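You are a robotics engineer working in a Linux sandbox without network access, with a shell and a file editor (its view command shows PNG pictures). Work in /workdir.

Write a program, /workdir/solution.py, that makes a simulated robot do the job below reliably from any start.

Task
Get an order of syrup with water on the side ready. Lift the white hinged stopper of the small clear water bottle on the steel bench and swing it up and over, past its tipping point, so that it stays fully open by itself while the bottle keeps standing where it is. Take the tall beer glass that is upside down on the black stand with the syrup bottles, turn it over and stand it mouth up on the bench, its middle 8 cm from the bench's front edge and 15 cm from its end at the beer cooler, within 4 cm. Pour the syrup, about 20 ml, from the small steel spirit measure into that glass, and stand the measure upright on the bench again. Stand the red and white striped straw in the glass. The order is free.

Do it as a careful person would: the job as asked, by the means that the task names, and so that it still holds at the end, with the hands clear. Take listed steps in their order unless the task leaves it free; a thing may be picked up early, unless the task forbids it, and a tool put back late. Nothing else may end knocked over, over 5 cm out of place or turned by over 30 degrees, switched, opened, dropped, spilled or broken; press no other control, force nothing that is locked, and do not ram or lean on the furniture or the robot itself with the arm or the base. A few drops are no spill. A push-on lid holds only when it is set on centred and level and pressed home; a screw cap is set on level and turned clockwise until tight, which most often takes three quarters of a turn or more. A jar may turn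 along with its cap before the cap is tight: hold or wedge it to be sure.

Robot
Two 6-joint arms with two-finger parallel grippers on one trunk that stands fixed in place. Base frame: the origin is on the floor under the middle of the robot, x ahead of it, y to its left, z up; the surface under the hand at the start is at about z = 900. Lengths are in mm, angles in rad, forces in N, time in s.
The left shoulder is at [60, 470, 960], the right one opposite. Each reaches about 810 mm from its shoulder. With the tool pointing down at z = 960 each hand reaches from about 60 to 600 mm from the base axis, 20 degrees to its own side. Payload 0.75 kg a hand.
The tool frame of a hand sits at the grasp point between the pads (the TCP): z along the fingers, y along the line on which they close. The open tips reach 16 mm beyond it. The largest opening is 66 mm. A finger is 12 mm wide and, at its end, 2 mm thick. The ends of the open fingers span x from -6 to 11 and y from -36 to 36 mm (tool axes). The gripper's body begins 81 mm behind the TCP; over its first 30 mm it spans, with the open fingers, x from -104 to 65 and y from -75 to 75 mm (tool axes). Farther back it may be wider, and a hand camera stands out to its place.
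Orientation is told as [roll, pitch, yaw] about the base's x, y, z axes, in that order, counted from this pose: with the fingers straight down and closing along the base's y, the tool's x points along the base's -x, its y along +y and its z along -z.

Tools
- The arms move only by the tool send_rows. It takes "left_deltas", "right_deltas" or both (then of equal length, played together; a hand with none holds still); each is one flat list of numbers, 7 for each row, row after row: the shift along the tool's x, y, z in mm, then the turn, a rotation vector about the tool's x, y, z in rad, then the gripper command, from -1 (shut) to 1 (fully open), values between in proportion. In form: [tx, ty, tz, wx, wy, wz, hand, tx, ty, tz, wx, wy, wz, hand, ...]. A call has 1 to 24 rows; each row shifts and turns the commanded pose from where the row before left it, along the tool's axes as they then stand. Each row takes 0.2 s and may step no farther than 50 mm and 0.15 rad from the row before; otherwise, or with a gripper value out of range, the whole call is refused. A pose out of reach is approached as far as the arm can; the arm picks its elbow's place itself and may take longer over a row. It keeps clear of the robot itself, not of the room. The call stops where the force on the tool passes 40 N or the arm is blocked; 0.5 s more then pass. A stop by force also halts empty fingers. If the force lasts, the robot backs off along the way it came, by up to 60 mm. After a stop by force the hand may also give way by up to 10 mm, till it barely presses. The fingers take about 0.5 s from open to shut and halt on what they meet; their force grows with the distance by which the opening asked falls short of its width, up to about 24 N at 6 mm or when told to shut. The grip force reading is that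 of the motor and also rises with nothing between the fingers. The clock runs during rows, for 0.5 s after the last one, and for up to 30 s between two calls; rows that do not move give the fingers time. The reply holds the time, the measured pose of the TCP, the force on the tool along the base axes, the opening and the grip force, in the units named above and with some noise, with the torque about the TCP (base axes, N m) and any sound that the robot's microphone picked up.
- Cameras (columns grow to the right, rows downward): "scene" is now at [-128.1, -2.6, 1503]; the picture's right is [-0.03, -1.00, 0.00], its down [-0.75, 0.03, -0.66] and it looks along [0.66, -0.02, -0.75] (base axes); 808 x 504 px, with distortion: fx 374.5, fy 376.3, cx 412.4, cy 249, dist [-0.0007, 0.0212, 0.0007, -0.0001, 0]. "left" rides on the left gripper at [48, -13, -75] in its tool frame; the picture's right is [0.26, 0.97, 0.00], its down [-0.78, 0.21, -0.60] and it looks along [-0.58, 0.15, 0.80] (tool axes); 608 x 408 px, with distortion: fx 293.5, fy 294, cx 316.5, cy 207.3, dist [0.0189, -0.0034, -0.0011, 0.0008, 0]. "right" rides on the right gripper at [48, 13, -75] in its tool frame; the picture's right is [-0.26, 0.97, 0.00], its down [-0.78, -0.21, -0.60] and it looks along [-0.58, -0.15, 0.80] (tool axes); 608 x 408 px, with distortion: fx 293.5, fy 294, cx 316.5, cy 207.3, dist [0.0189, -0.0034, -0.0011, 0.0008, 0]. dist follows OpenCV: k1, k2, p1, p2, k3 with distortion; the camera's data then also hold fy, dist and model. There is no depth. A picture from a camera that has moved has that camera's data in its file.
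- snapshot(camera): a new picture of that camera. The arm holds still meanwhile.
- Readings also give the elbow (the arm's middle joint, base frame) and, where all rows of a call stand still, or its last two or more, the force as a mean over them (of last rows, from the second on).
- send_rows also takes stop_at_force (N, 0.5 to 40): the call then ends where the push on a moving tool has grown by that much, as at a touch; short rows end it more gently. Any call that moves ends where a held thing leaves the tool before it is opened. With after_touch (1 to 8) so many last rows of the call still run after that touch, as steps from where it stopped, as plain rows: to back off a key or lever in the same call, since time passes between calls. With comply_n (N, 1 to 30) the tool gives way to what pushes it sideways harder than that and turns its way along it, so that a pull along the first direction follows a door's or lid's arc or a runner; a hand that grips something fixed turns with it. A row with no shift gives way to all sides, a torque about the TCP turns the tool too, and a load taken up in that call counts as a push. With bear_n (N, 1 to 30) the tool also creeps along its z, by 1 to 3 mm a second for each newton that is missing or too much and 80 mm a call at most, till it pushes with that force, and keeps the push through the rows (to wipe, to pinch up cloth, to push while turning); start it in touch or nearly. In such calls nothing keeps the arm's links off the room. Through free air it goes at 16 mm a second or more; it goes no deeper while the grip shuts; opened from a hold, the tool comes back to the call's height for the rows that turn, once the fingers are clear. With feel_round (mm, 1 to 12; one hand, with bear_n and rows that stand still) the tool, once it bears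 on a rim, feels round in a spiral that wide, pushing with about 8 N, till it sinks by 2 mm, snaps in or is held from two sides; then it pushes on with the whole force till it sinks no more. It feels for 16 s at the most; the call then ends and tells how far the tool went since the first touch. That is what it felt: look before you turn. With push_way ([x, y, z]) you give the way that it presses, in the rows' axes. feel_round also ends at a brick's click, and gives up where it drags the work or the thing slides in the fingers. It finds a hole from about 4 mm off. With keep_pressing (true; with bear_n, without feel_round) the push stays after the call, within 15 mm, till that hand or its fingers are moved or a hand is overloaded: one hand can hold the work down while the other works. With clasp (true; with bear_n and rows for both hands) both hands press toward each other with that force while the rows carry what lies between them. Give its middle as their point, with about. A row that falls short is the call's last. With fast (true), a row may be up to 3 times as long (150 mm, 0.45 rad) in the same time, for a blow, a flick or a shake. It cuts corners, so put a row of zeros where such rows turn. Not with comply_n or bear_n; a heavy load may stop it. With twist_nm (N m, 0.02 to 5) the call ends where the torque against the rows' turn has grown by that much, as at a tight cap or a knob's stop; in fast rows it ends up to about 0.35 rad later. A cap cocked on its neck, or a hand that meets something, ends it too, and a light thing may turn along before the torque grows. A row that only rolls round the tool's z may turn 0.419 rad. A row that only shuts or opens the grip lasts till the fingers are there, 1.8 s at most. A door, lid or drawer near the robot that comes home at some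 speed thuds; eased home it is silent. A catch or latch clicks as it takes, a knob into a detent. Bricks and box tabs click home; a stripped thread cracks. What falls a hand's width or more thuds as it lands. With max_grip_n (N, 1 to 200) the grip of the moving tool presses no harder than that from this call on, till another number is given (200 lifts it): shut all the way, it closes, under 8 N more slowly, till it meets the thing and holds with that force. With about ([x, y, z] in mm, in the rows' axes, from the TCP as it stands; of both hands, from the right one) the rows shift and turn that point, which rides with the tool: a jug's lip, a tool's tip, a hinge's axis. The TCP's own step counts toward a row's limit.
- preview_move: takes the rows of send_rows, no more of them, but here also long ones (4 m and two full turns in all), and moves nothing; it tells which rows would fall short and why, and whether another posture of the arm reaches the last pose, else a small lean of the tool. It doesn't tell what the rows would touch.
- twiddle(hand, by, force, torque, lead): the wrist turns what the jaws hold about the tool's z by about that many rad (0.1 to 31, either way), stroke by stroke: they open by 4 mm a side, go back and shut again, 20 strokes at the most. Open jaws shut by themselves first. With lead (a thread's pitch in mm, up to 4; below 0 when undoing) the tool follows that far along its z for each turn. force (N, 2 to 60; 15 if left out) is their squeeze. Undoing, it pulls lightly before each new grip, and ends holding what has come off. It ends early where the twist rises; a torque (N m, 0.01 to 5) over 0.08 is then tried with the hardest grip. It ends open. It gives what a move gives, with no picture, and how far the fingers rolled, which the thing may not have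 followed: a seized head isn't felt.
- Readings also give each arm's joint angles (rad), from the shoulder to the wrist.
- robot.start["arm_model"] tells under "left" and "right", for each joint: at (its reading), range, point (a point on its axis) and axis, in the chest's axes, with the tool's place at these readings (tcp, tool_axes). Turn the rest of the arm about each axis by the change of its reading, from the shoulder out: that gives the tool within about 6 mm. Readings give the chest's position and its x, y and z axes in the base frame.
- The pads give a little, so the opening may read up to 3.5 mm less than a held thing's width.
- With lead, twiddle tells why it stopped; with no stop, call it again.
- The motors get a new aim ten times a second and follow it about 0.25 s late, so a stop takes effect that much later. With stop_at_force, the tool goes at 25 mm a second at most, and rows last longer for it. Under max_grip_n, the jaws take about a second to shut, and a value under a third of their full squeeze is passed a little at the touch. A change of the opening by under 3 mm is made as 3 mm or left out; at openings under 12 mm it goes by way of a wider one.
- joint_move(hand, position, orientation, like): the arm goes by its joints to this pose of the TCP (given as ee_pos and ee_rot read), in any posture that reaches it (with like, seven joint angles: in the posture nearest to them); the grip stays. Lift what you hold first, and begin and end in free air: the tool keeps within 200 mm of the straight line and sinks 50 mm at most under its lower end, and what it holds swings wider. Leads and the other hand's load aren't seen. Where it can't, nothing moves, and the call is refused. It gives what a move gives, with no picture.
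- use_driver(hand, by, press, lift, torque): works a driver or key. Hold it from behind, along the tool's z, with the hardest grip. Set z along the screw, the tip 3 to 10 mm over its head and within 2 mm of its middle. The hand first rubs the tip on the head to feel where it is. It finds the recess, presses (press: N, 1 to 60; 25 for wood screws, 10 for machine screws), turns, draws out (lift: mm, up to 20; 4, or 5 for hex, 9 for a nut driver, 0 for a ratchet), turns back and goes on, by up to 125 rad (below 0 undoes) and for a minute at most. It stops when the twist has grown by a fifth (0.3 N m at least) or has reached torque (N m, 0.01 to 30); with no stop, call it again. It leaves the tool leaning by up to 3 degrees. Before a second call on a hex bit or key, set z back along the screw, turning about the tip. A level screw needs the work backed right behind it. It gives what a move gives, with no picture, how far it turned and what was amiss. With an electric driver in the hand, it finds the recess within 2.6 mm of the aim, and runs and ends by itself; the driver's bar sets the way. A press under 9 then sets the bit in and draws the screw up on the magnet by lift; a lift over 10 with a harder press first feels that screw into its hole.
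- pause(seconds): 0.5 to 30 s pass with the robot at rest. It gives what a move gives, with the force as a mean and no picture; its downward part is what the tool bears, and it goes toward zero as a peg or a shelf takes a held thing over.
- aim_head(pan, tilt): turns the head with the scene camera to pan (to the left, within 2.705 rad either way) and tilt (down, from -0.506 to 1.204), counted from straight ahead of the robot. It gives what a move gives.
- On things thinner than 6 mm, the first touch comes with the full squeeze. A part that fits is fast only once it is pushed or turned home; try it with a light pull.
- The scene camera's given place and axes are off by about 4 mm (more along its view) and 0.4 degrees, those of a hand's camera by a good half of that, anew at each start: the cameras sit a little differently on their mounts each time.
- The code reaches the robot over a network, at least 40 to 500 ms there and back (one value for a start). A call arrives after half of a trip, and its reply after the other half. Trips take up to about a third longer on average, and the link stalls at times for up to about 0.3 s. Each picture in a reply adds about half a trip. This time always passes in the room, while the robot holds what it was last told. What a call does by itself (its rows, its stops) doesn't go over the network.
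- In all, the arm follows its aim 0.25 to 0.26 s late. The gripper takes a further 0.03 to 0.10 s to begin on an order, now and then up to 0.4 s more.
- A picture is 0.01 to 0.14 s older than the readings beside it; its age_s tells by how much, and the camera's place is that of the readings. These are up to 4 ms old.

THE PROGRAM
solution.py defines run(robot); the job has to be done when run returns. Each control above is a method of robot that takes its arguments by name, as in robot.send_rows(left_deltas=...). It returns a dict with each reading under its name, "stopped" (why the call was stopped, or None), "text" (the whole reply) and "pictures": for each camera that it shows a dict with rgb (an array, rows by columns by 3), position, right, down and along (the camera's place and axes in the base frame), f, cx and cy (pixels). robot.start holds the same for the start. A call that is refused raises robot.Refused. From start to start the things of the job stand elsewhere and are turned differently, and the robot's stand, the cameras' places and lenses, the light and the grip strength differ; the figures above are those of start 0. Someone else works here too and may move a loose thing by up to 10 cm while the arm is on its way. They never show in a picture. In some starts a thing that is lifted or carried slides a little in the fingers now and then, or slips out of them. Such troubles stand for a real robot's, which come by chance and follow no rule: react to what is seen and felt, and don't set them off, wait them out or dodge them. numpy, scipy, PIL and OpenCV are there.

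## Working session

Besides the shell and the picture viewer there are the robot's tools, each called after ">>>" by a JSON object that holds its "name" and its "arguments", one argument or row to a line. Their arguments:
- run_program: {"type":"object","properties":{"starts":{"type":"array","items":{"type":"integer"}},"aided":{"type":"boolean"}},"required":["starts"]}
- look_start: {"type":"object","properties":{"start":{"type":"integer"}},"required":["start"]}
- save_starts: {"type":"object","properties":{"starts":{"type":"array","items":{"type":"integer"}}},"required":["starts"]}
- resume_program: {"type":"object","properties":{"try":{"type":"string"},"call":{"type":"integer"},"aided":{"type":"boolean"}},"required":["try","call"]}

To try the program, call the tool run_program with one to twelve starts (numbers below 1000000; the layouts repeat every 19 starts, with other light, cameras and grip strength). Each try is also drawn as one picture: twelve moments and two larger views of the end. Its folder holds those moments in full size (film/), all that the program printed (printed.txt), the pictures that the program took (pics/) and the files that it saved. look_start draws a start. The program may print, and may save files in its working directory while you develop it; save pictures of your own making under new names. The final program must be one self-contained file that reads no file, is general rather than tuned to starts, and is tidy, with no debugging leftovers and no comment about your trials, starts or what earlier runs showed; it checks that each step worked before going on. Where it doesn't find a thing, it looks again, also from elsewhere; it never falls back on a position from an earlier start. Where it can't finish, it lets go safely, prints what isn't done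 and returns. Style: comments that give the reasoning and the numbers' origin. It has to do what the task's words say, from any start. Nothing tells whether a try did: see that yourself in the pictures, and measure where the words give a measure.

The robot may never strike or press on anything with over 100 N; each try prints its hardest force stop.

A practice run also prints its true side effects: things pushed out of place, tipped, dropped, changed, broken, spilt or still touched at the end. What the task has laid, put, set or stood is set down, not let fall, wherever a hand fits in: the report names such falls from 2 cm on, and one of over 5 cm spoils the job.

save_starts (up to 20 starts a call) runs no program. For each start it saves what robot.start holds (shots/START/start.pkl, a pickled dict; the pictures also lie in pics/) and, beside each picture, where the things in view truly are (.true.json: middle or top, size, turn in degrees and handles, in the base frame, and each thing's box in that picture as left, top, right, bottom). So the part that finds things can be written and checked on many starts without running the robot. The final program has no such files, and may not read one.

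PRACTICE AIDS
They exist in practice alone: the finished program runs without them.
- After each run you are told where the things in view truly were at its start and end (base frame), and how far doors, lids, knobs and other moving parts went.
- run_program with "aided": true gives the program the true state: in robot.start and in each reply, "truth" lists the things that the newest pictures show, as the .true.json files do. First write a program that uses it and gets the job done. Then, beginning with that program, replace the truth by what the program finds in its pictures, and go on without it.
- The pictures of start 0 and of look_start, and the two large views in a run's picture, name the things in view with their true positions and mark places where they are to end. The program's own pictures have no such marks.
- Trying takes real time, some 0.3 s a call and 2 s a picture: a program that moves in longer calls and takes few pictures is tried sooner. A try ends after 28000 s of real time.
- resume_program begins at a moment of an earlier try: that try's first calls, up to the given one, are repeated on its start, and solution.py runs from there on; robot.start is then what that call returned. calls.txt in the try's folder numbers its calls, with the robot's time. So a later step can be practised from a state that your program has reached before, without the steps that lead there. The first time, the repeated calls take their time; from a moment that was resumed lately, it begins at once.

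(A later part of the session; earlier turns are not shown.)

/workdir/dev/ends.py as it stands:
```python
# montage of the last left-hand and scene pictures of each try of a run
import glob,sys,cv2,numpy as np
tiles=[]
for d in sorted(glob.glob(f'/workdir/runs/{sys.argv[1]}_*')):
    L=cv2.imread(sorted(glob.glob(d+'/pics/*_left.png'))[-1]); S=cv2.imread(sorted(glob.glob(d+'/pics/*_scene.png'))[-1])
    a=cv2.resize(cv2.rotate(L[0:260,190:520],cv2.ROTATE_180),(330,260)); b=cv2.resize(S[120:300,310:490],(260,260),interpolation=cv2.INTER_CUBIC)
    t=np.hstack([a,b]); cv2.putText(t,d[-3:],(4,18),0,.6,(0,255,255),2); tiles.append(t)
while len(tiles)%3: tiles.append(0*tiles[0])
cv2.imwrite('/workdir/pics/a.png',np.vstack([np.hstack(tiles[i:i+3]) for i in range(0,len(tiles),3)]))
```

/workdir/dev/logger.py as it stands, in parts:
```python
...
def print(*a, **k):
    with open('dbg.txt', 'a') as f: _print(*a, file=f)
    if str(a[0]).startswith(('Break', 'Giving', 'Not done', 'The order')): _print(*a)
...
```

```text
truly, at the start (base frame, mm): swing stopper middle [498.0, -20.0, 1143.0], turned to 0.0 degrees (shut 0.0, open 125.0); tall beer glass middle [588.0, 451.0, 979.0], turned 75.0 degrees; steel work bench top [670.0, -460.0, 900.0], turned -90.0 degrees; spirit measure middle [463.0, 65.0, 944.0], turned 157.0 degrees; paper straw middle [369.0, -175.0, 903.0], turned -141.0 degrees; black steel stand middle [784.0, 620.0, 450.0], turned -90.0 degrees; water flow lever middle [485.0, 563.0, 1274.0], turned to 80.0 degrees (shut 0.0, open 90.0); faceted tumbler middle [446.0, 601.0, 1021.0], turned -80.0 degrees; chilled water tap handle middle [453.0, 598.0, 1339.0], turned to 0.0 degrees (shut 0.0, open 48.0); paper towel middle [469.0, 638.0, 971.0],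 its own corners [[396.0, 775.0, 973.0], [396.0, 519.0, 947.0], [542.0, 512.0, 950.0], [542.0, 775.0, 974.0]], 96% lying open; drip tray grid middle [469.0, 651.0, 970.0], turned -90.0 degrees; beer tap handle middle [453.0, 683.0, 1345.0], turned to 0.0 degrees (shut 0.0, open 48.0); syrup bottle cap middle [666.0, 431.0, 1206.0], turned -48.0 degrees; bar spoon middle [585.0, -360.0, 904.0], turned -90.0 degrees; peach syrup bottle middle [666.0, 431.0, 1058.0], turned -48.0 degrees; braided beer hose middle [452.0, 512.0, 768.0]
truly, at the end (base frame, mm): swing stopper middle [473.0, -21.0, 1088.0], turned to 125.0 degrees (shut 0.0, open 125.0); tall beer glass middle [392.0, 139.0, 979.0], turned -5.0 degrees; spirit measure middle [373.0, 238.0, 944.0], turned 169.0 degrees; paper straw middle [385.0, 132.0, 1010.0], turned -144.0 degrees; black steel stand middle [784.0, 620.0, 450.0], turned -90.0 degrees; small water bottle middle [500.0, -21.0, 1023.0], turned -92.0 degrees; syrup bottle cap middle [666.0, 431.0, 1206.0], turned -48.0 degrees; card reader cancel key middle [605.0, 206.0, 925.0], slid to -0.0 (shut 0.0, open 2.0); card reader zero key middle [607.0, 190.0, 925.0], slid to -0.0 (shut 0.0, open 2.0); card reader seven key middle [621.0, 208.0, 928.0], slid to -0.0 (shut 0.0, open 2.0); chilled water tap handle middle [453.0, 598.0, 1339.0], turned to 0.0 degrees (shut 0.0, open 48.0); card reader enter key middle [609.0, 173.0, 925.0], slid to -0.0 (shut 0.0, open 2.0); card reader eight key middle [623.0, 192.0, 928.0], slid to -0.0 (shut 0.0, open 2.0); peach syrup bottle middle [666.0, 431.0, 1058.0], turned -48.0 degrees; card reader four key middle [637.0, 211.0, 931.0], slid to -0.0 (shut 0.0, open 2.0); faceted tumbler middle [446.0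, 601.0, 1021.0], turned -80.0 degrees
truly, parts that move: swing stopper turns from 0 (shut) to 125 (open) degrees: 0 at the start, 0 to 125 on the way, 125 at the end; water flow lever turns from 0 (shut) to 90 (open) degrees: 80 at the start, 80 to 80 on the way, 80 at the end; chilled water tap handle turns from 0 (shut) to 48 (open) degrees: 0 at the start, 0 to 0 on the way, 0 at the end; beer tap handle turns from 0 (shut) to 48 (open) degrees: 0 at the start, 0 to 0 on the way, 0 at the end; card reader cancel key slides from 0 (shut) to 2 (open) mm: -0 at the start, -0 to -0 on the way, -0 at the end; card reader zero key slides from 0 (shut) to 2 (open) mm: -0 at the start, -0 to -0 on the way, -0 at the end; card reader enter key slides from 0 (shut) to 2 (open) mm: -0 at the start, -0 to -0 on the way, -0 at the end; card reader eight key slides from 0 (shut) to 2 (open) mm: -0 at the start, -0 to -0 on the way, -0 at the end
The order is ready.

start 276: the program ran to its end; ended at 443 s after 197 calls; force stops 0; side effects: none; picture: runs/056_start276/film.png
truly, at the start (base frame, mm): swing stopper middle [448.0, -20.0, 1143.0], turned to 0.0 degrees (shut 0.0, open 125.0); tall beer glass middle [538.0, 451.0, 979.0], turned 75.0 degrees; steel work bench top [620.0, -460.0, 900.0], turned -90.0 degrees; spirit measure middle [436.0, 194.0, 944.0], turned 106.0 degrees; paper straw middle [285.0, -140.0, 903.0], turned 96.0 degrees; black steel stand middle [733.0, 620.0, 450.0], turned -90.0 degrees; faceted tumbler middle [396.0, 601.0, 1021.0], turned -80.0 degrees; paper towel middle [419.0, 638.0, 971.0], its own corners [[346.0, 775.0, 973.0], [346.0, 519.0, 947.0], [492.0, 512.0, 950.0], [492.0, 775.0, 974.0]],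 96% lying open; drip tray grid middle [419.0, 651.0, 970.0], turned -90.0 degrees; syrup bottle cap middle [616.0, 431.0, 1206.0], turned -48.0 degrees; peach syrup bottle middle [616.0, 431.0, 1058.0], turned -48.0 degrees; bar spoon middle [535.0, -360.0, 904.0], turned -90.0 degrees; syrup bottle cap middle [701.0, 432.0, 1206.0], turned -28.0 degrees; braided beer hose middle [402.0, 512.0, 768.0]; tongs middle [625.0, -436.0, 915.0], turned -90.0 degrees; strawberry syrup bottle middle [701.0, 432.0, 1058.0], turned -28.0 degrees
truly, at the end (base frame, mm): swing stopper middle [421.0, -21.0, 1088.0], turned to 125.0 degrees (shut 0.0, open 125.0); tall beer glass middle [342.0, 139.0, 979.0], turned -6.0 degrees; spirit measure middle [437.0, 192.0, 944.0], turned 106.0 degrees; paper straw middle [334.0, 134.0, 1010.0], turned -132.0 degrees; black steel stand middle [733.0, 620.0, 450.0], turned -90.0 degrees; small water bottle middle [448.0, -21.0, 1023.0], turned -91.0 degrees; syrup bottle cap middle [616.0, 431.0, 1206.0], turned -48.0 degrees; card reader cancel key middle [555.0, 206.0, 925.0], slid to -0.0 (shut 0.0, open 2.0); card reader zero key middle [557.0, 190.0, 925.0], slid to -0.0 (shut 0.0, open 2.0); card reader seven key middle [571.0, 208.0, 928.0], slid to -0.0 (shut 0.0, open 2.0); card reader enter key middle [559.0, 173.0, 925.0], slid to -0.0 (shut 0.0, open 2.0); card reader eight key middle [573.0, 192.0, 928.0], slid to -0.0 (shut 0.0, open 2.0); chilled water tap handle middle [403.0, 598.0, 1339.0], turned to 0.0 degrees (shut 0.0, open 48.0); peach syrup bottle middle [616.0, 431.0, 1058.0], turned -48.0 degrees; card reader four key middle [587.0, 211.0, 931.0], slid to -0.0 (shut 0.0, open 2.0); card reader nine key middle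 [576.0, 176.0, 928.0], slid to -0.0 (shut 0.0, open 2.0)
truly, parts that move: swing stopper turns from 0 (shut) to 125 (open) degrees: 0 at the start, 0 to 125 on the way, 125 at the end; chilled water tap handle turns from 0 (shut) to 48 (open) degrees: 0 at the start, 0 to 0 on the way, 0 at the end; card reader cancel key slides from 0 (shut) to 2 (open) mm: -0 at the start, -0 to -0 on the way, -0 at the end; card reader zero key slides from 0 (shut) to 2 (open) mm: -0 at the start, -0 to -0 on the way, -0 at the end; card reader enter key slides from 0 (shut) to 2 (open) mm: -0 at the start, -0 to -0 on the way, -0 at the end; card reader seven key slides from 0 (shut) to 2 (open) mm: -0 at the start, -0 to -0 on the way, -0 at the end; card reader eight key slides from 0 (shut) to 2 (open) mm: -0 at the start, -0 to -0 on the way, -0 at the end; card reader nine key slides from 0 (shut) to 2 (open) mm: -0 at the start, -0 to -0 on the way, -0 at the end
The order is ready.

start 277: the program ran to its end; ended at 471 s after 179 calls; force stops 0; side effects: none; picture: runs/056_start277/film.png
truly, at the start (base frame, mm): swing stopper middle [548.0, -20.0, 1143.0], turned to 0.0 degrees (shut 0.0, open 125.0); tall beer glass middle [638.0, 451.0, 979.0], turned 75.0 degrees; steel work bench top [720.0, -460.0, 900.0], turned -90.0 degrees; spirit measure middle [557.0, 175.0, 944.0], turned -104.0 degrees; paper straw middle [499.0, -156.0, 903.0], turned -39.0 degrees; black steel stand middle [834.0, 620.0, 450.0], turned -90.0 degrees; faceted tumbler middle [496.0, 601.0, 1021.0], turned -80.0 degrees; water flow lever middle [535.0, 563.0, 1274.0], turned to 80.0 degrees (shut 0.0, open 90.0); chilled water tap handle middle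 [503.0, 598.0, 1339.0], turned to 0.0 degrees (shut 0.0, open 48.0); beer flow lever middle [535.0, 648.0, 1274.0], turned to 80.0 degrees (shut 0.0, open 90.0); paper towel middle [519.0, 638.0, 971.0], its own corners [[446.0, 775.0, 973.0], [446.0, 519.0, 947.0], [592.0, 512.0, 950.0], [592.0, 775.0, 974.0]], 96% lying open; drip tray grid middle [519.0, 651.0, 970.0], turned -90.0 degrees; beer tap handle middle [503.0, 683.0, 1345.0], turned to 0.0 degrees (shut 0.0, open 48.0); syrup bottle cap middle [716.0, 431.0, 1206.0], turned -48.0 degrees; bar spoon middle [635.0, -360.0, 904.0], turned -90.0 degrees; peach syrup bottle middle [716.0, 431.0, 1058.0], turned -48.0 degrees
truly, at the end (base frame, mm): swing stopper middle [529.0, -16.0, 1088.0], turned to 125.0 degrees (shut 0.0, open 125.0); tall beer glass middle [440.0, 138.0, 979.0], turned -1.0 degrees; spirit measure middle [558.0, 174.0, 944.0], turned -103.0 degrees; paper straw middle [434.0, 131.0, 1010.0], turned 31.0 degrees; black steel stand middle [834.0, 620.0, 450.0], turned -90.0 degrees; small water bottle middle [556.0, -17.0, 1023.0], turned -92.0 degrees; syrup bottle cap middle [716.0, 431.0, 1206.0], turned -48.0 degrees; card reader cancel key middle [655.0, 206.0, 925.0], slid to -0.0 (shut 0.0, open 2.0); card reader zero key middle [657.0, 190.0, 925.0], slid to -0.0 (shut 0.0, open 2.0); card reader seven key middle [671.0, 208.0, 928.0], slid to -0.0 (shut 0.0, open 2.0); card reader enter key middle [659.0, 173.0, 925.0], slid to -0.0 (shut 0.0, open 2.0); chilled water tap handle middle [503.0, 598.0, 1339.0], turned to 0.0 degrees (shut 0.0, open 48.0); card reader eight key middle [673.0, 192.0, 928.0], slid to -0.0 (shut 0.0, open 2.0); peach syrup bottle middle [716.0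, 431.0, 1058.0], turned -48.0 degrees; card reader four key middle [687.0, 211.0, 931.0], slid to -0.0 (shut 0.0, open 2.0); card reader nine key middle [676.0, 176.0, 928.0], slid to -0.0 (shut 0.0, open 2.0)
truly, parts that move: swing stopper turns from 0 (shut) to 125 (open) degrees: 0 at the start, 0 to 125 on the way, 125 at the end; water flow lever turns from 0 (shut) to 90 (open) degrees: 80 at the start, 80 to 80 on the way, 80 at the end; chilled water tap handle turns from 0 (shut) to 48 (open) degrees: 0 at the start, 0 to 0 on the way, 0 at the end; beer flow lever turns from 0 (shut) to 90 (open) degrees: 80 at the start, 80 to 80 on the way, 80 at the end; beer tap handle turns from 0 (shut) to 48 (open) degrees: 0 at the start, 0 to 0 on the way, 0 at the end; card reader enter key slides from 0 (shut) to 2 (open) mm: -0 at the start, -0 to -0 on the way, -0 at the end; card reader seven key slides from 0 (shut) to 2 (open) mm: -0 at the start, -0 to -0 on the way, -0 at the end; card reader eight key slides from 0 (shut) to 2 (open) mm: -0 at the start, -0 to -0 on the way, -0 at the end
The order is ready.

start 278: the program ran to its end; ended at 459 s after 187 calls; force stops 0; side effects: none; picture: runs/056_start278/film.png
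truly, at the start (base frame, mm): swing stopper middle [498.0, -20.0, 1143.0], turned to 0.0 degrees (shut 0.0, open 125.0); tall beer glass middle [588.0, 451.0, 979.0], turned 75.0 degrees; steel work bench top [670.0, -460.0, 900.0], turned -90.0 degrees; spirit measure middle [466.0, 191.0, 944.0], turned -95.0 degrees; paper straw middle [371.0, -46.0, 903.0], turned 152.0 degrees; black steel stand middle [784.0, 620.0, 450.0], turned -90.0 degrees; water flow lever middle [485.0, 563.0, 1274.0], turned to 80.0 degrees (shut 0.0, open 90.0); faceted tumbler middle [446.0, 601.0, 1021.0], turned -80.0 degrees; chilled water tap handle middle [453.0, 598.0, 1339.0], turned to 0.0 degrees (shut 0.0, open 48.0); paper towel middle [469.0, 638.0, 971.0], its own corners [[396.0, 775.0, 973.0], [396.0, 519.0, 947.0], [542.0, 512.0, 950.0], [542.0, 775.0, 974.0]], 96% lying open; drip tray grid middle [469.0, 651.0, 970.0], turned -90.0 degrees; beer tap handle middle [453.0, 683.0, 1345.0], turned to 0.0 degrees (shut 0.0, open 48.0); syrup bottle cap middle [666.0, 431.0, 1206.0], turned -48.0 degrees; bar spoon middle [585.0, -360.0, 904.0], turned -90.0 degrees; peach syrup bottle middle [666.0, 431.0, 1058.0], turned -48.0 degrees; braided beer hose middle [452.0, 512.0, 768.0]
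truly, at the end (base frame, mm): swing stopper middle [473.0, -21.0, 1088.0], turned to 125.0 degrees (shut 0.0, open 125.0); tall beer glass middle [390.0, 137.0, 979.0], turned -9.0 degrees; spirit measure middle [469.0, 193.0, 944.0], turned -99.0 degrees; paper straw middle [380.0, 132.0, 1010.0], turned -144.0 degrees; black steel stand middle [784.0, 620.0, 450.0], turned -90.0 degrees; small water bottle middle [500.0, -21.0, 1023.0], turned -91.0 degrees; syrup bottle cap middle [666.0, 431.0, 1206.0], turned -48.0 degrees; card reader cancel key middle [605.0, 206.0, 925.0], slid to -0.0 (shut 0.0, open 2.0); card reader zero key middle [607.0, 190.0, 925.0], slid to -0.0 (shut 0.0, open 2.0); card reader seven key middle [621.0, 208.0, 928.0], slid to -0.0 (shut 0.0, open 2.0); chilled water tap handle middle [453.0, 598.0, 1339.0], turned to 0.0 degrees (shut 0.0, open 48.0); card reader enter key middle [609.0, 173.0, 925.0], slid to -0.0 (shut 0.0, open 2.0); card reader eight key middle [623.0, 192.0, 928.0], slid to -0.0 (shut 0.0, open 2.0); peach syrup bottle middle [666.0, 431.0, 1058.0], turned -48.0 degrees; faceted tumbler middle [446.0, 601.0, 1021.0], turned -80.0 degrees; card reader four key middle [637.0, 211.0, 931.0], slid to -0.0 (shut 0.0, open 2.0)
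truly, parts that move: swing stopper turns from 0 (shut) to 125 (open) degrees: 0 at the start, 0 to 125 on the way, 125 at the end; water flow lever turns from 0 (shut) to 90 (open) degrees: 80 at the start, 80 to 80 on the way, 80 at the end; chilled water tap handle turns from 0 (shut) to 48 (open) degrees: 0 at the start, 0 to 0 on the way, 0 at the end; beer tap handle turns from 0 (shut) to 48 (open) degrees: 0 at the start, 0 to 0 on the way, 0 at the end; card reader cancel key slides from 0 (shut) to 2 (open) mm: -0 at the start, -0 to -0 on the way, -0 at the end; card reader zero key slides from 0 (shut) to 2 (open) mm: -0 at the start, -0 to -0 on the way, -0 at the end; card reader enter key slides from 0 (shut) to 2 (open) mm: -0 at the start, -0 to -0 on the way, -0 at the end; card reader seven key slides from 0 (shut) to 2 (open) mm: -0 at the start, -0 to -0 on the way, -0 at the end
The order is ready.

start 279: the program ran to its end; ended at 395 s after 189 calls; force stops 0; side effects: none; picture: runs/056_start279/film.png
truly, at the start (base frame, mm): swing stopper middle [548.0, -20.0, 1143.0], turned to 0.0 degrees (shut 0.0, open 125.0); tall beer glass middle [638.0, 451.0, 979.0], turned 75.0 degrees; steel work bench top [720.0, -460.0, 900.0], turned -90.0 degrees; spirit measure middle [568.0, 199.0, 944.0], turned 0.0 degrees; paper straw middle [444.0, -39.0, 903.0], turned -123.0 degrees; black steel stand middle [834.0, 620.0, 450.0], turned -90.0 degrees; faceted tumbler middle [496.0, 601.0, 1021.0], turned -80.0 degrees; water flow lever middle [535.0, 563.0, 1274.0], turned to 80.0 degrees (shut 0.0, open 90.0); chilled water tap handle middle [503.0, 598.0, 1339.0], turned to 0.0 degrees (shut 0.0, open 48.0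); beer flow lever middle [535.0, 648.0, 1274.0], turned to 80.0 degrees (shut 0.0, open 90.0); paper towel middle [519.0, 638.0, 971.0], its own corners [[446.0, 775.0, 973.0], [446.0, 519.0, 947.0], [592.0, 512.0, 950.0], [592.0, 775.0, 974.0]], 96% lying open; drip tray grid middle [519.0, 651.0, 970.0], turned -90.0 degrees; beer tap handle middle [503.0, 683.0, 1345.0], turned to 0.0 degrees (shut 0.0, open 48.0); syrup bottle cap middle [716.0, 431.0, 1206.0], turned -48.0 degrees; bar spoon middle [635.0, -360.0, 904.0], turned -90.0 degrees; peach syrup bottle middle [716.0, 431.0, 1058.0], turned -48.0 degrees
truly, at the end (base frame, mm): swing stopper middle [527.0, -17.0, 1088.0], turned to 125.0 degrees (shut 0.0, open 125.0); tall beer glass middle [436.0, 140.0, 979.0], turned -4.0 degrees; spirit measure middle [569.0, 199.0, 944.0], turned 24.0 degrees; paper straw middle [428.0, 135.0, 1010.0], turned -152.0 degrees; black steel stand middle [834.0, 620.0, 450.0], turned -90.0 degrees; small water bottle middle [554.0, -18.0, 1023.0], turned -92.0 degrees; syrup bottle cap middle [716.0, 431.0, 1206.0], turned -48.0 degrees; card reader cancel key middle [655.0, 206.0, 925.0], slid to -0.0 (shut 0.0, open 2.0); card reader zero key middle [657.0, 190.0, 925.0], slid to -0.0 (shut 0.0, open 2.0); card reader seven key middle [671.0, 208.0, 928.0], slid to -0.0 (shut 0.0, open 2.0); card reader enter key middle [659.0, 173.0, 925.0], slid to -0.0 (shut 0.0, open 2.0); chilled water tap handle middle [503.0, 598.0, 1339.0], turned to 0.0 degrees (shut 0.0, open 48.0); card reader eight key middle [673.0, 192.0, 928.0], slid to -0.0 (shut 0.0, open 2.0); peach syrup bottle middle [716.0, 431.0, 1058.0], turned -48.0 degrees; card reader four key middle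 [687.0, 211.0, 931.0], slid to -0.0 (shut 0.0, open 2.0); faceted tumbler middle [496.0, 601.0, 1021.0], turned -80.0 degrees
truly, parts that move: swing stopper turns from 0 (shut) to 125 (open) degrees: 0 at the start, 0 to 125 on the way, 125 at the end; water flow lever turns from 0 (shut) to 90 (open) degrees: 80 at the start, 80 to 80 on the way, 80 at the end; chilled water tap handle turns from 0 (shut) to 48 (open) degrees: 0 at the start, 0 to 0 on the way, 0 at the end; beer flow lever turns from 0 (shut) to 90 (open) degrees: 80 at the start, 80 to 80 on the way, 80 at the end; beer tap handle turns from 0 (shut) to 48 (open) degrees: 0 at the start, 0 to 0 on the way, 0 at the end; card reader cancel key slides from 0 (shut) to 2 (open) mm: -0 at the start, -0 to -0 on the way, -0 at the end; card reader seven key slides from 0 (shut) to 2 (open) mm: -0 at the start, -0 to -0 on the way, -0 at the end; card reader four key slides from 0 (shut) to 2 (open) mm: -0 at the start, -0 to -0 on the way, -0 at the end
The order is ready.

start 280: the program ran to its end; ended at 436 s after 192 calls; force stops 0; side effects: none; picture: runs/056_start280/film.png
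truly, at the start (base frame, mm): swing stopper middle [448.0, -70.0, 1143.0], turned to 0.0 degrees (shut 0.0, open 125.0); tall beer glass middle [538.0, 401.0, 979.0], turned 75.0 degrees; steel work bench top [620.0, -510.0, 900.0], turned -90.0 degrees; spirit measure middle [466.0, 134.0, 944.0], turned 64.0 degrees; paper straw middle [317.0, -212.0, 903.0], turned -164.0 degrees; black steel stand middle [733.0, 570.0, 450.0], turned -90.0 degrees; water flow lever middle [435.0, 513.0, 1274.0], turned to 80.0 degrees (shut 0.0, open 90.0); faceted tumbler middle [396.0, 551.0, 1021.0], turned -80.0 degrees; paper towel middle [419.0, 588.0, 971.0], its own corners [[346.0, 725.0, 973.0], [346.0, 469.0, 947.0], [492.0, 462.0, 950.0], [492.0, 725.0, 974.0]], 96% lying open; drip tray grid middle [419.0, 601.0, 970.0], turned -90.0 degrees; syrup bottle cap middle [616.0, 381.0, 1206.0], turned -48.0 degrees; bar spoon middle [535.0, -410.0, 904.0], turned -90.0 degrees; peach syrup bottle middle [616.0, 381.0, 1058.0], turned -48.0 degrees; braided beer hose middle [402.0, 462.0, 768.0]; tongs middle [625.0, -486.0, 915.0], turned -90.0 degrees; bucket bail middle [356.0, 595.0, 771.0], turned to -0.0 degrees (shut 0.0, open 170.0)
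truly, at the end (base frame, mm): swing stopper middle [423.0, -71.0, 1088.0], turned to 125.0 degrees (shut 0.0, open 125.0); tall beer glass middle [341.0, 87.0, 979.0], turned -1.0 degrees; spirit measure middle [466.0, 135.0, 944.0], turned 65.0 degrees; paper straw middle [335.0, 79.0, 1010.0], turned -131.0 degrees; black steel stand middle [733.0, 570.0, 450.0], turned -90.0 degrees; small water bottle middle [449.0, -72.0, 1023.0], turned -90.0 degrees; syrup bottle cap middle [616.0, 381.0, 1206.0], turned -48.0 degrees; card reader cancel key middle [555.0, 156.0, 925.0], slid to -0.0 (shut 0.0, open 2.0); card reader zero key middle [557.0, 140.0, 925.0], slid to -0.0 (shut 0.0, open 2.0); card reader seven key middle [571.0, 158.0, 928.0], slid to -0.0 (shut 0.0, open 2.0); chilled water tap handle middle [403.0, 548.0, 1339.0], turned to 0.0 degrees (shut 0.0, open 48.0); card reader enter key middle [559.0, 123.0, 925.0], slid to -0.0 (shut 0.0, open 2.0); card reader eight key middle [573.0, 142.0, 928.0], slid to -0.0 (shut 0.0, open 2.0); peach syrup bottle middle [616.0, 381.0, 1058.0], turned -48.0 degrees; card reader four key middle [587.0, 161.0, 931.0], slid to -0.0 (shut 0.0, open 2.0); faceted tumbler middle [396.0, 551.0, 1021.0], turned -80.0 degrees
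truly, parts that move: swing stopper turns from 0 (shut) to 125 (open) degrees: 0 at the start, 0 to 125 on the way, 125 at the end; water flow lever turns from 0 (shut) to 90 (open) degrees: 80 at the start, 80 to 80 on the way, 80 at the end; bucket bail turns from 0 (shut) to 170 (open) degrees: -0 at the start, -0 to -0 on the way, -0 at the end; chilled water tap handle turns from 0 (shut) to 48 (open) degrees: 0 at the start, 0 to 0 on the way, 0 at the end; card reader enter key slides from 0 (shut) to 2 (open) mm: -0 at the start, -0 to -0 on the way, -0 at the end; card reader seven key slides from 0 (shut) to 2 (open) mm: -0 at the start, -0 to -0 on the way, -0 at the end; top drawer slides from 0 (shut) to 475 (open) mm: 0 at the start, 0 to 0 on the way, 0 at the end; card reader eight key slides from 0 (shut) to 2 (open) mm: -0 at the start, -0 to -0 on the way, -0 at the end
Breaking off stand_straw: the straw isn't where it was.
The order is ready.
```

```bash
cd /workdir/dev; python3 ends.py 056; python3 vol.py 056; python3 - <<'E'
import numpy as np
# bench top centre, glass and bottle at the end, from the reports; the corner is 360 nearer and 750 to the left of the top's centre
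R={266:((620,-510),(339,86),(451,-71)),270:((620,-460),(341,138),(450,-21)),271:((620,-460),(340,137),(448,-23)),272:((620,-460),(339,139),(449,-21)),
273:((620,-410),(338,187),(450,28)),274:((670,-460),(393,142),(500,-22)),275:((670,-460),(392,139),(500,-21)),276:((620,-460),(342,139),(448,-21)),
277:((720,-460),(440,138),(556,-17)),278:((670,-460),(390,137),(500,-21)),279:((720,-460),(436,140),(554,-18)),280:((620,-510),(341,87),(449,-72))}
for k,(b,g,t) in R.items(): print(k,'glass off %.1f'%np.hypot(g[0]-b[0]+280,g[1]-b[1]-600),'bottle moved %.1f'%np.hypot(t[0]-b[0]+170,t[1]-b[1]-440))
E
cmp final_i.py ../solution.py && echo same
```

```text
266 width 43.7 depth 16.0 -> 24 ml
270 width 44.8 depth 15.6 -> 25 ml
271 width 43.2 depth 13.5 -> 20 ml
272 width 43.7 depth 16.7 -> 25 ml
273 width 38.0 depth 22.2 -> 25 ml
274 width 40.3 depth 16.4 -> 21 ml
275 width 46.1 depth 14.9 -> 25 ml
276 width 47.1 depth 15.2 -> 27 ml
277 width 45.4 depth 17.3 -> 28 ml
278 width 48.2 depth 15.9 -> 29 ml
279 width 43.1 depth 15.9 -> 23 ml
280 width 42.6 depth 16.3 -> 23 ml
266 glass off 4.1 bottle moved 1.4
270 glass off 2.2 bottle moved 1.0
271 glass off 3.0 bottle moved 3.6
272 glass off 1.4 bottle moved 1.4
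273 glass off 3.6 bottle moved 2.0
274 glass off 3.6 bottle moved 2.0
275 glass off 2.2 bottle moved 1.0
276 glass off 2.2 bottle moved 2.2
277 glass off 2.0 bottle moved 6.7
278 glass off 3.0 bottle moved 1.0
279 glass off 4.0 bottle moved 4.5
280 glass off 3.2 bottle moved 2.2
same
```

View /workdir/pics/a.png

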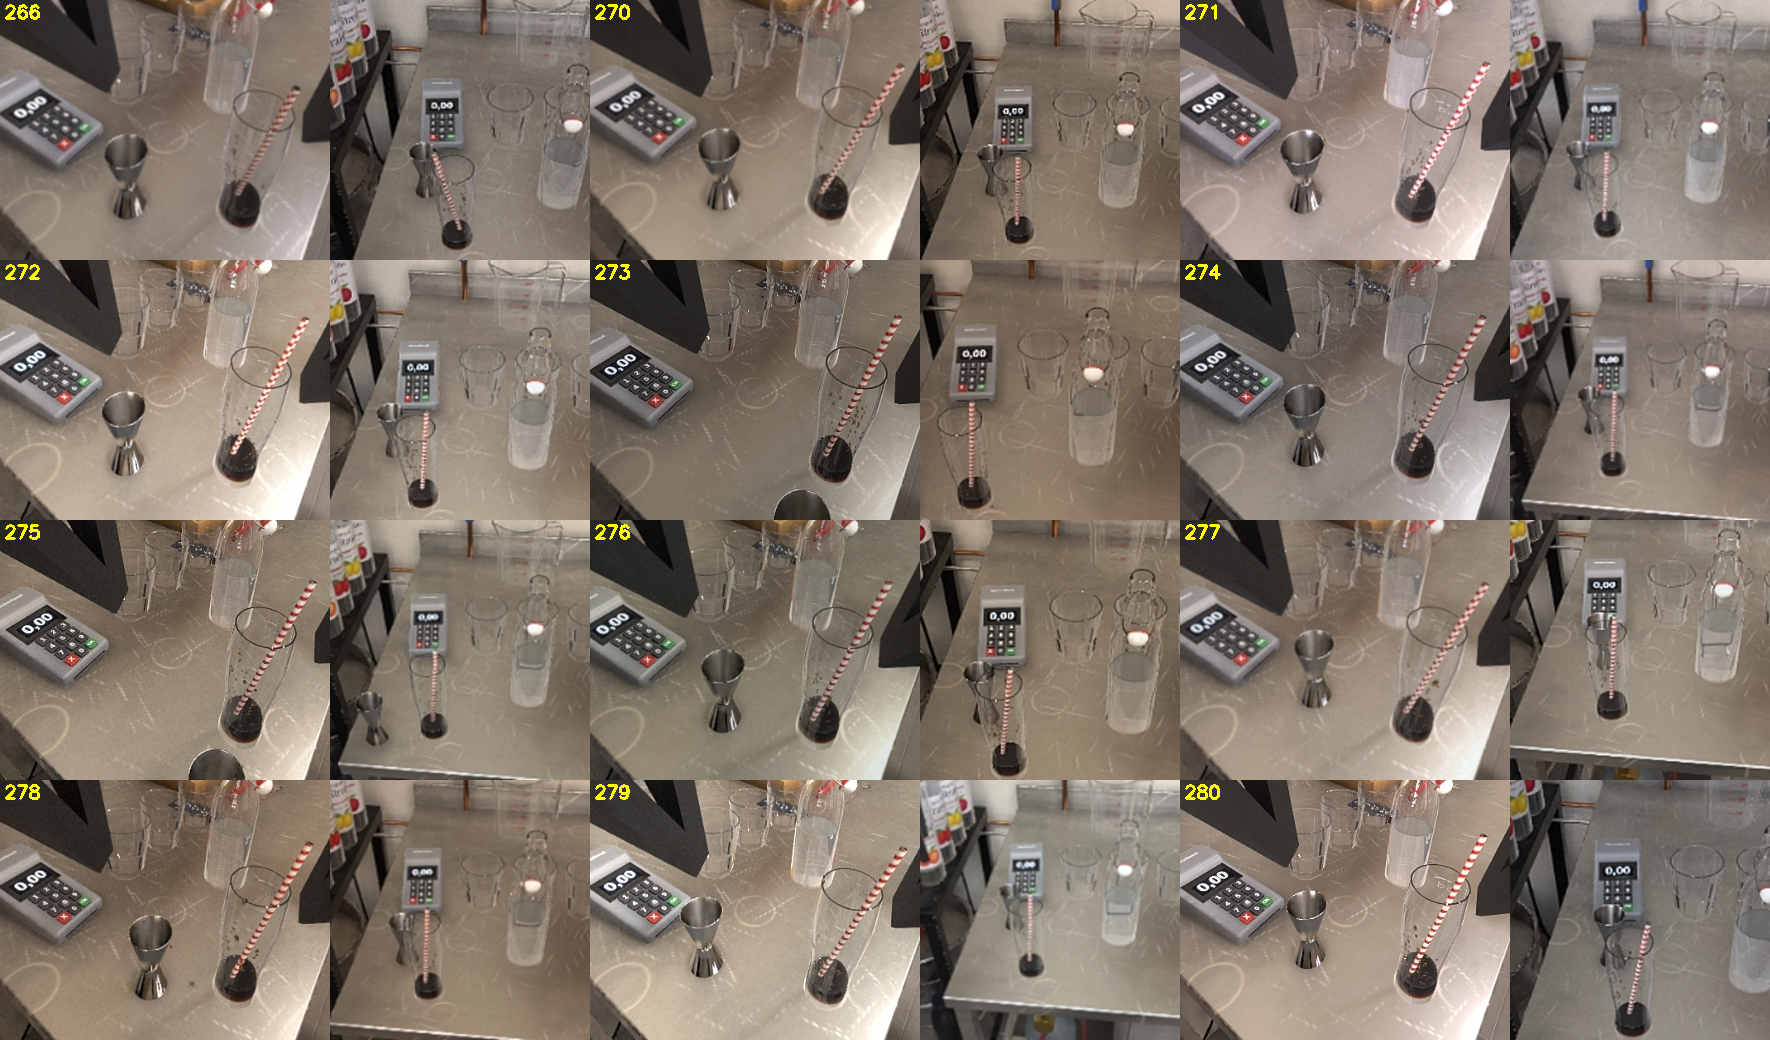

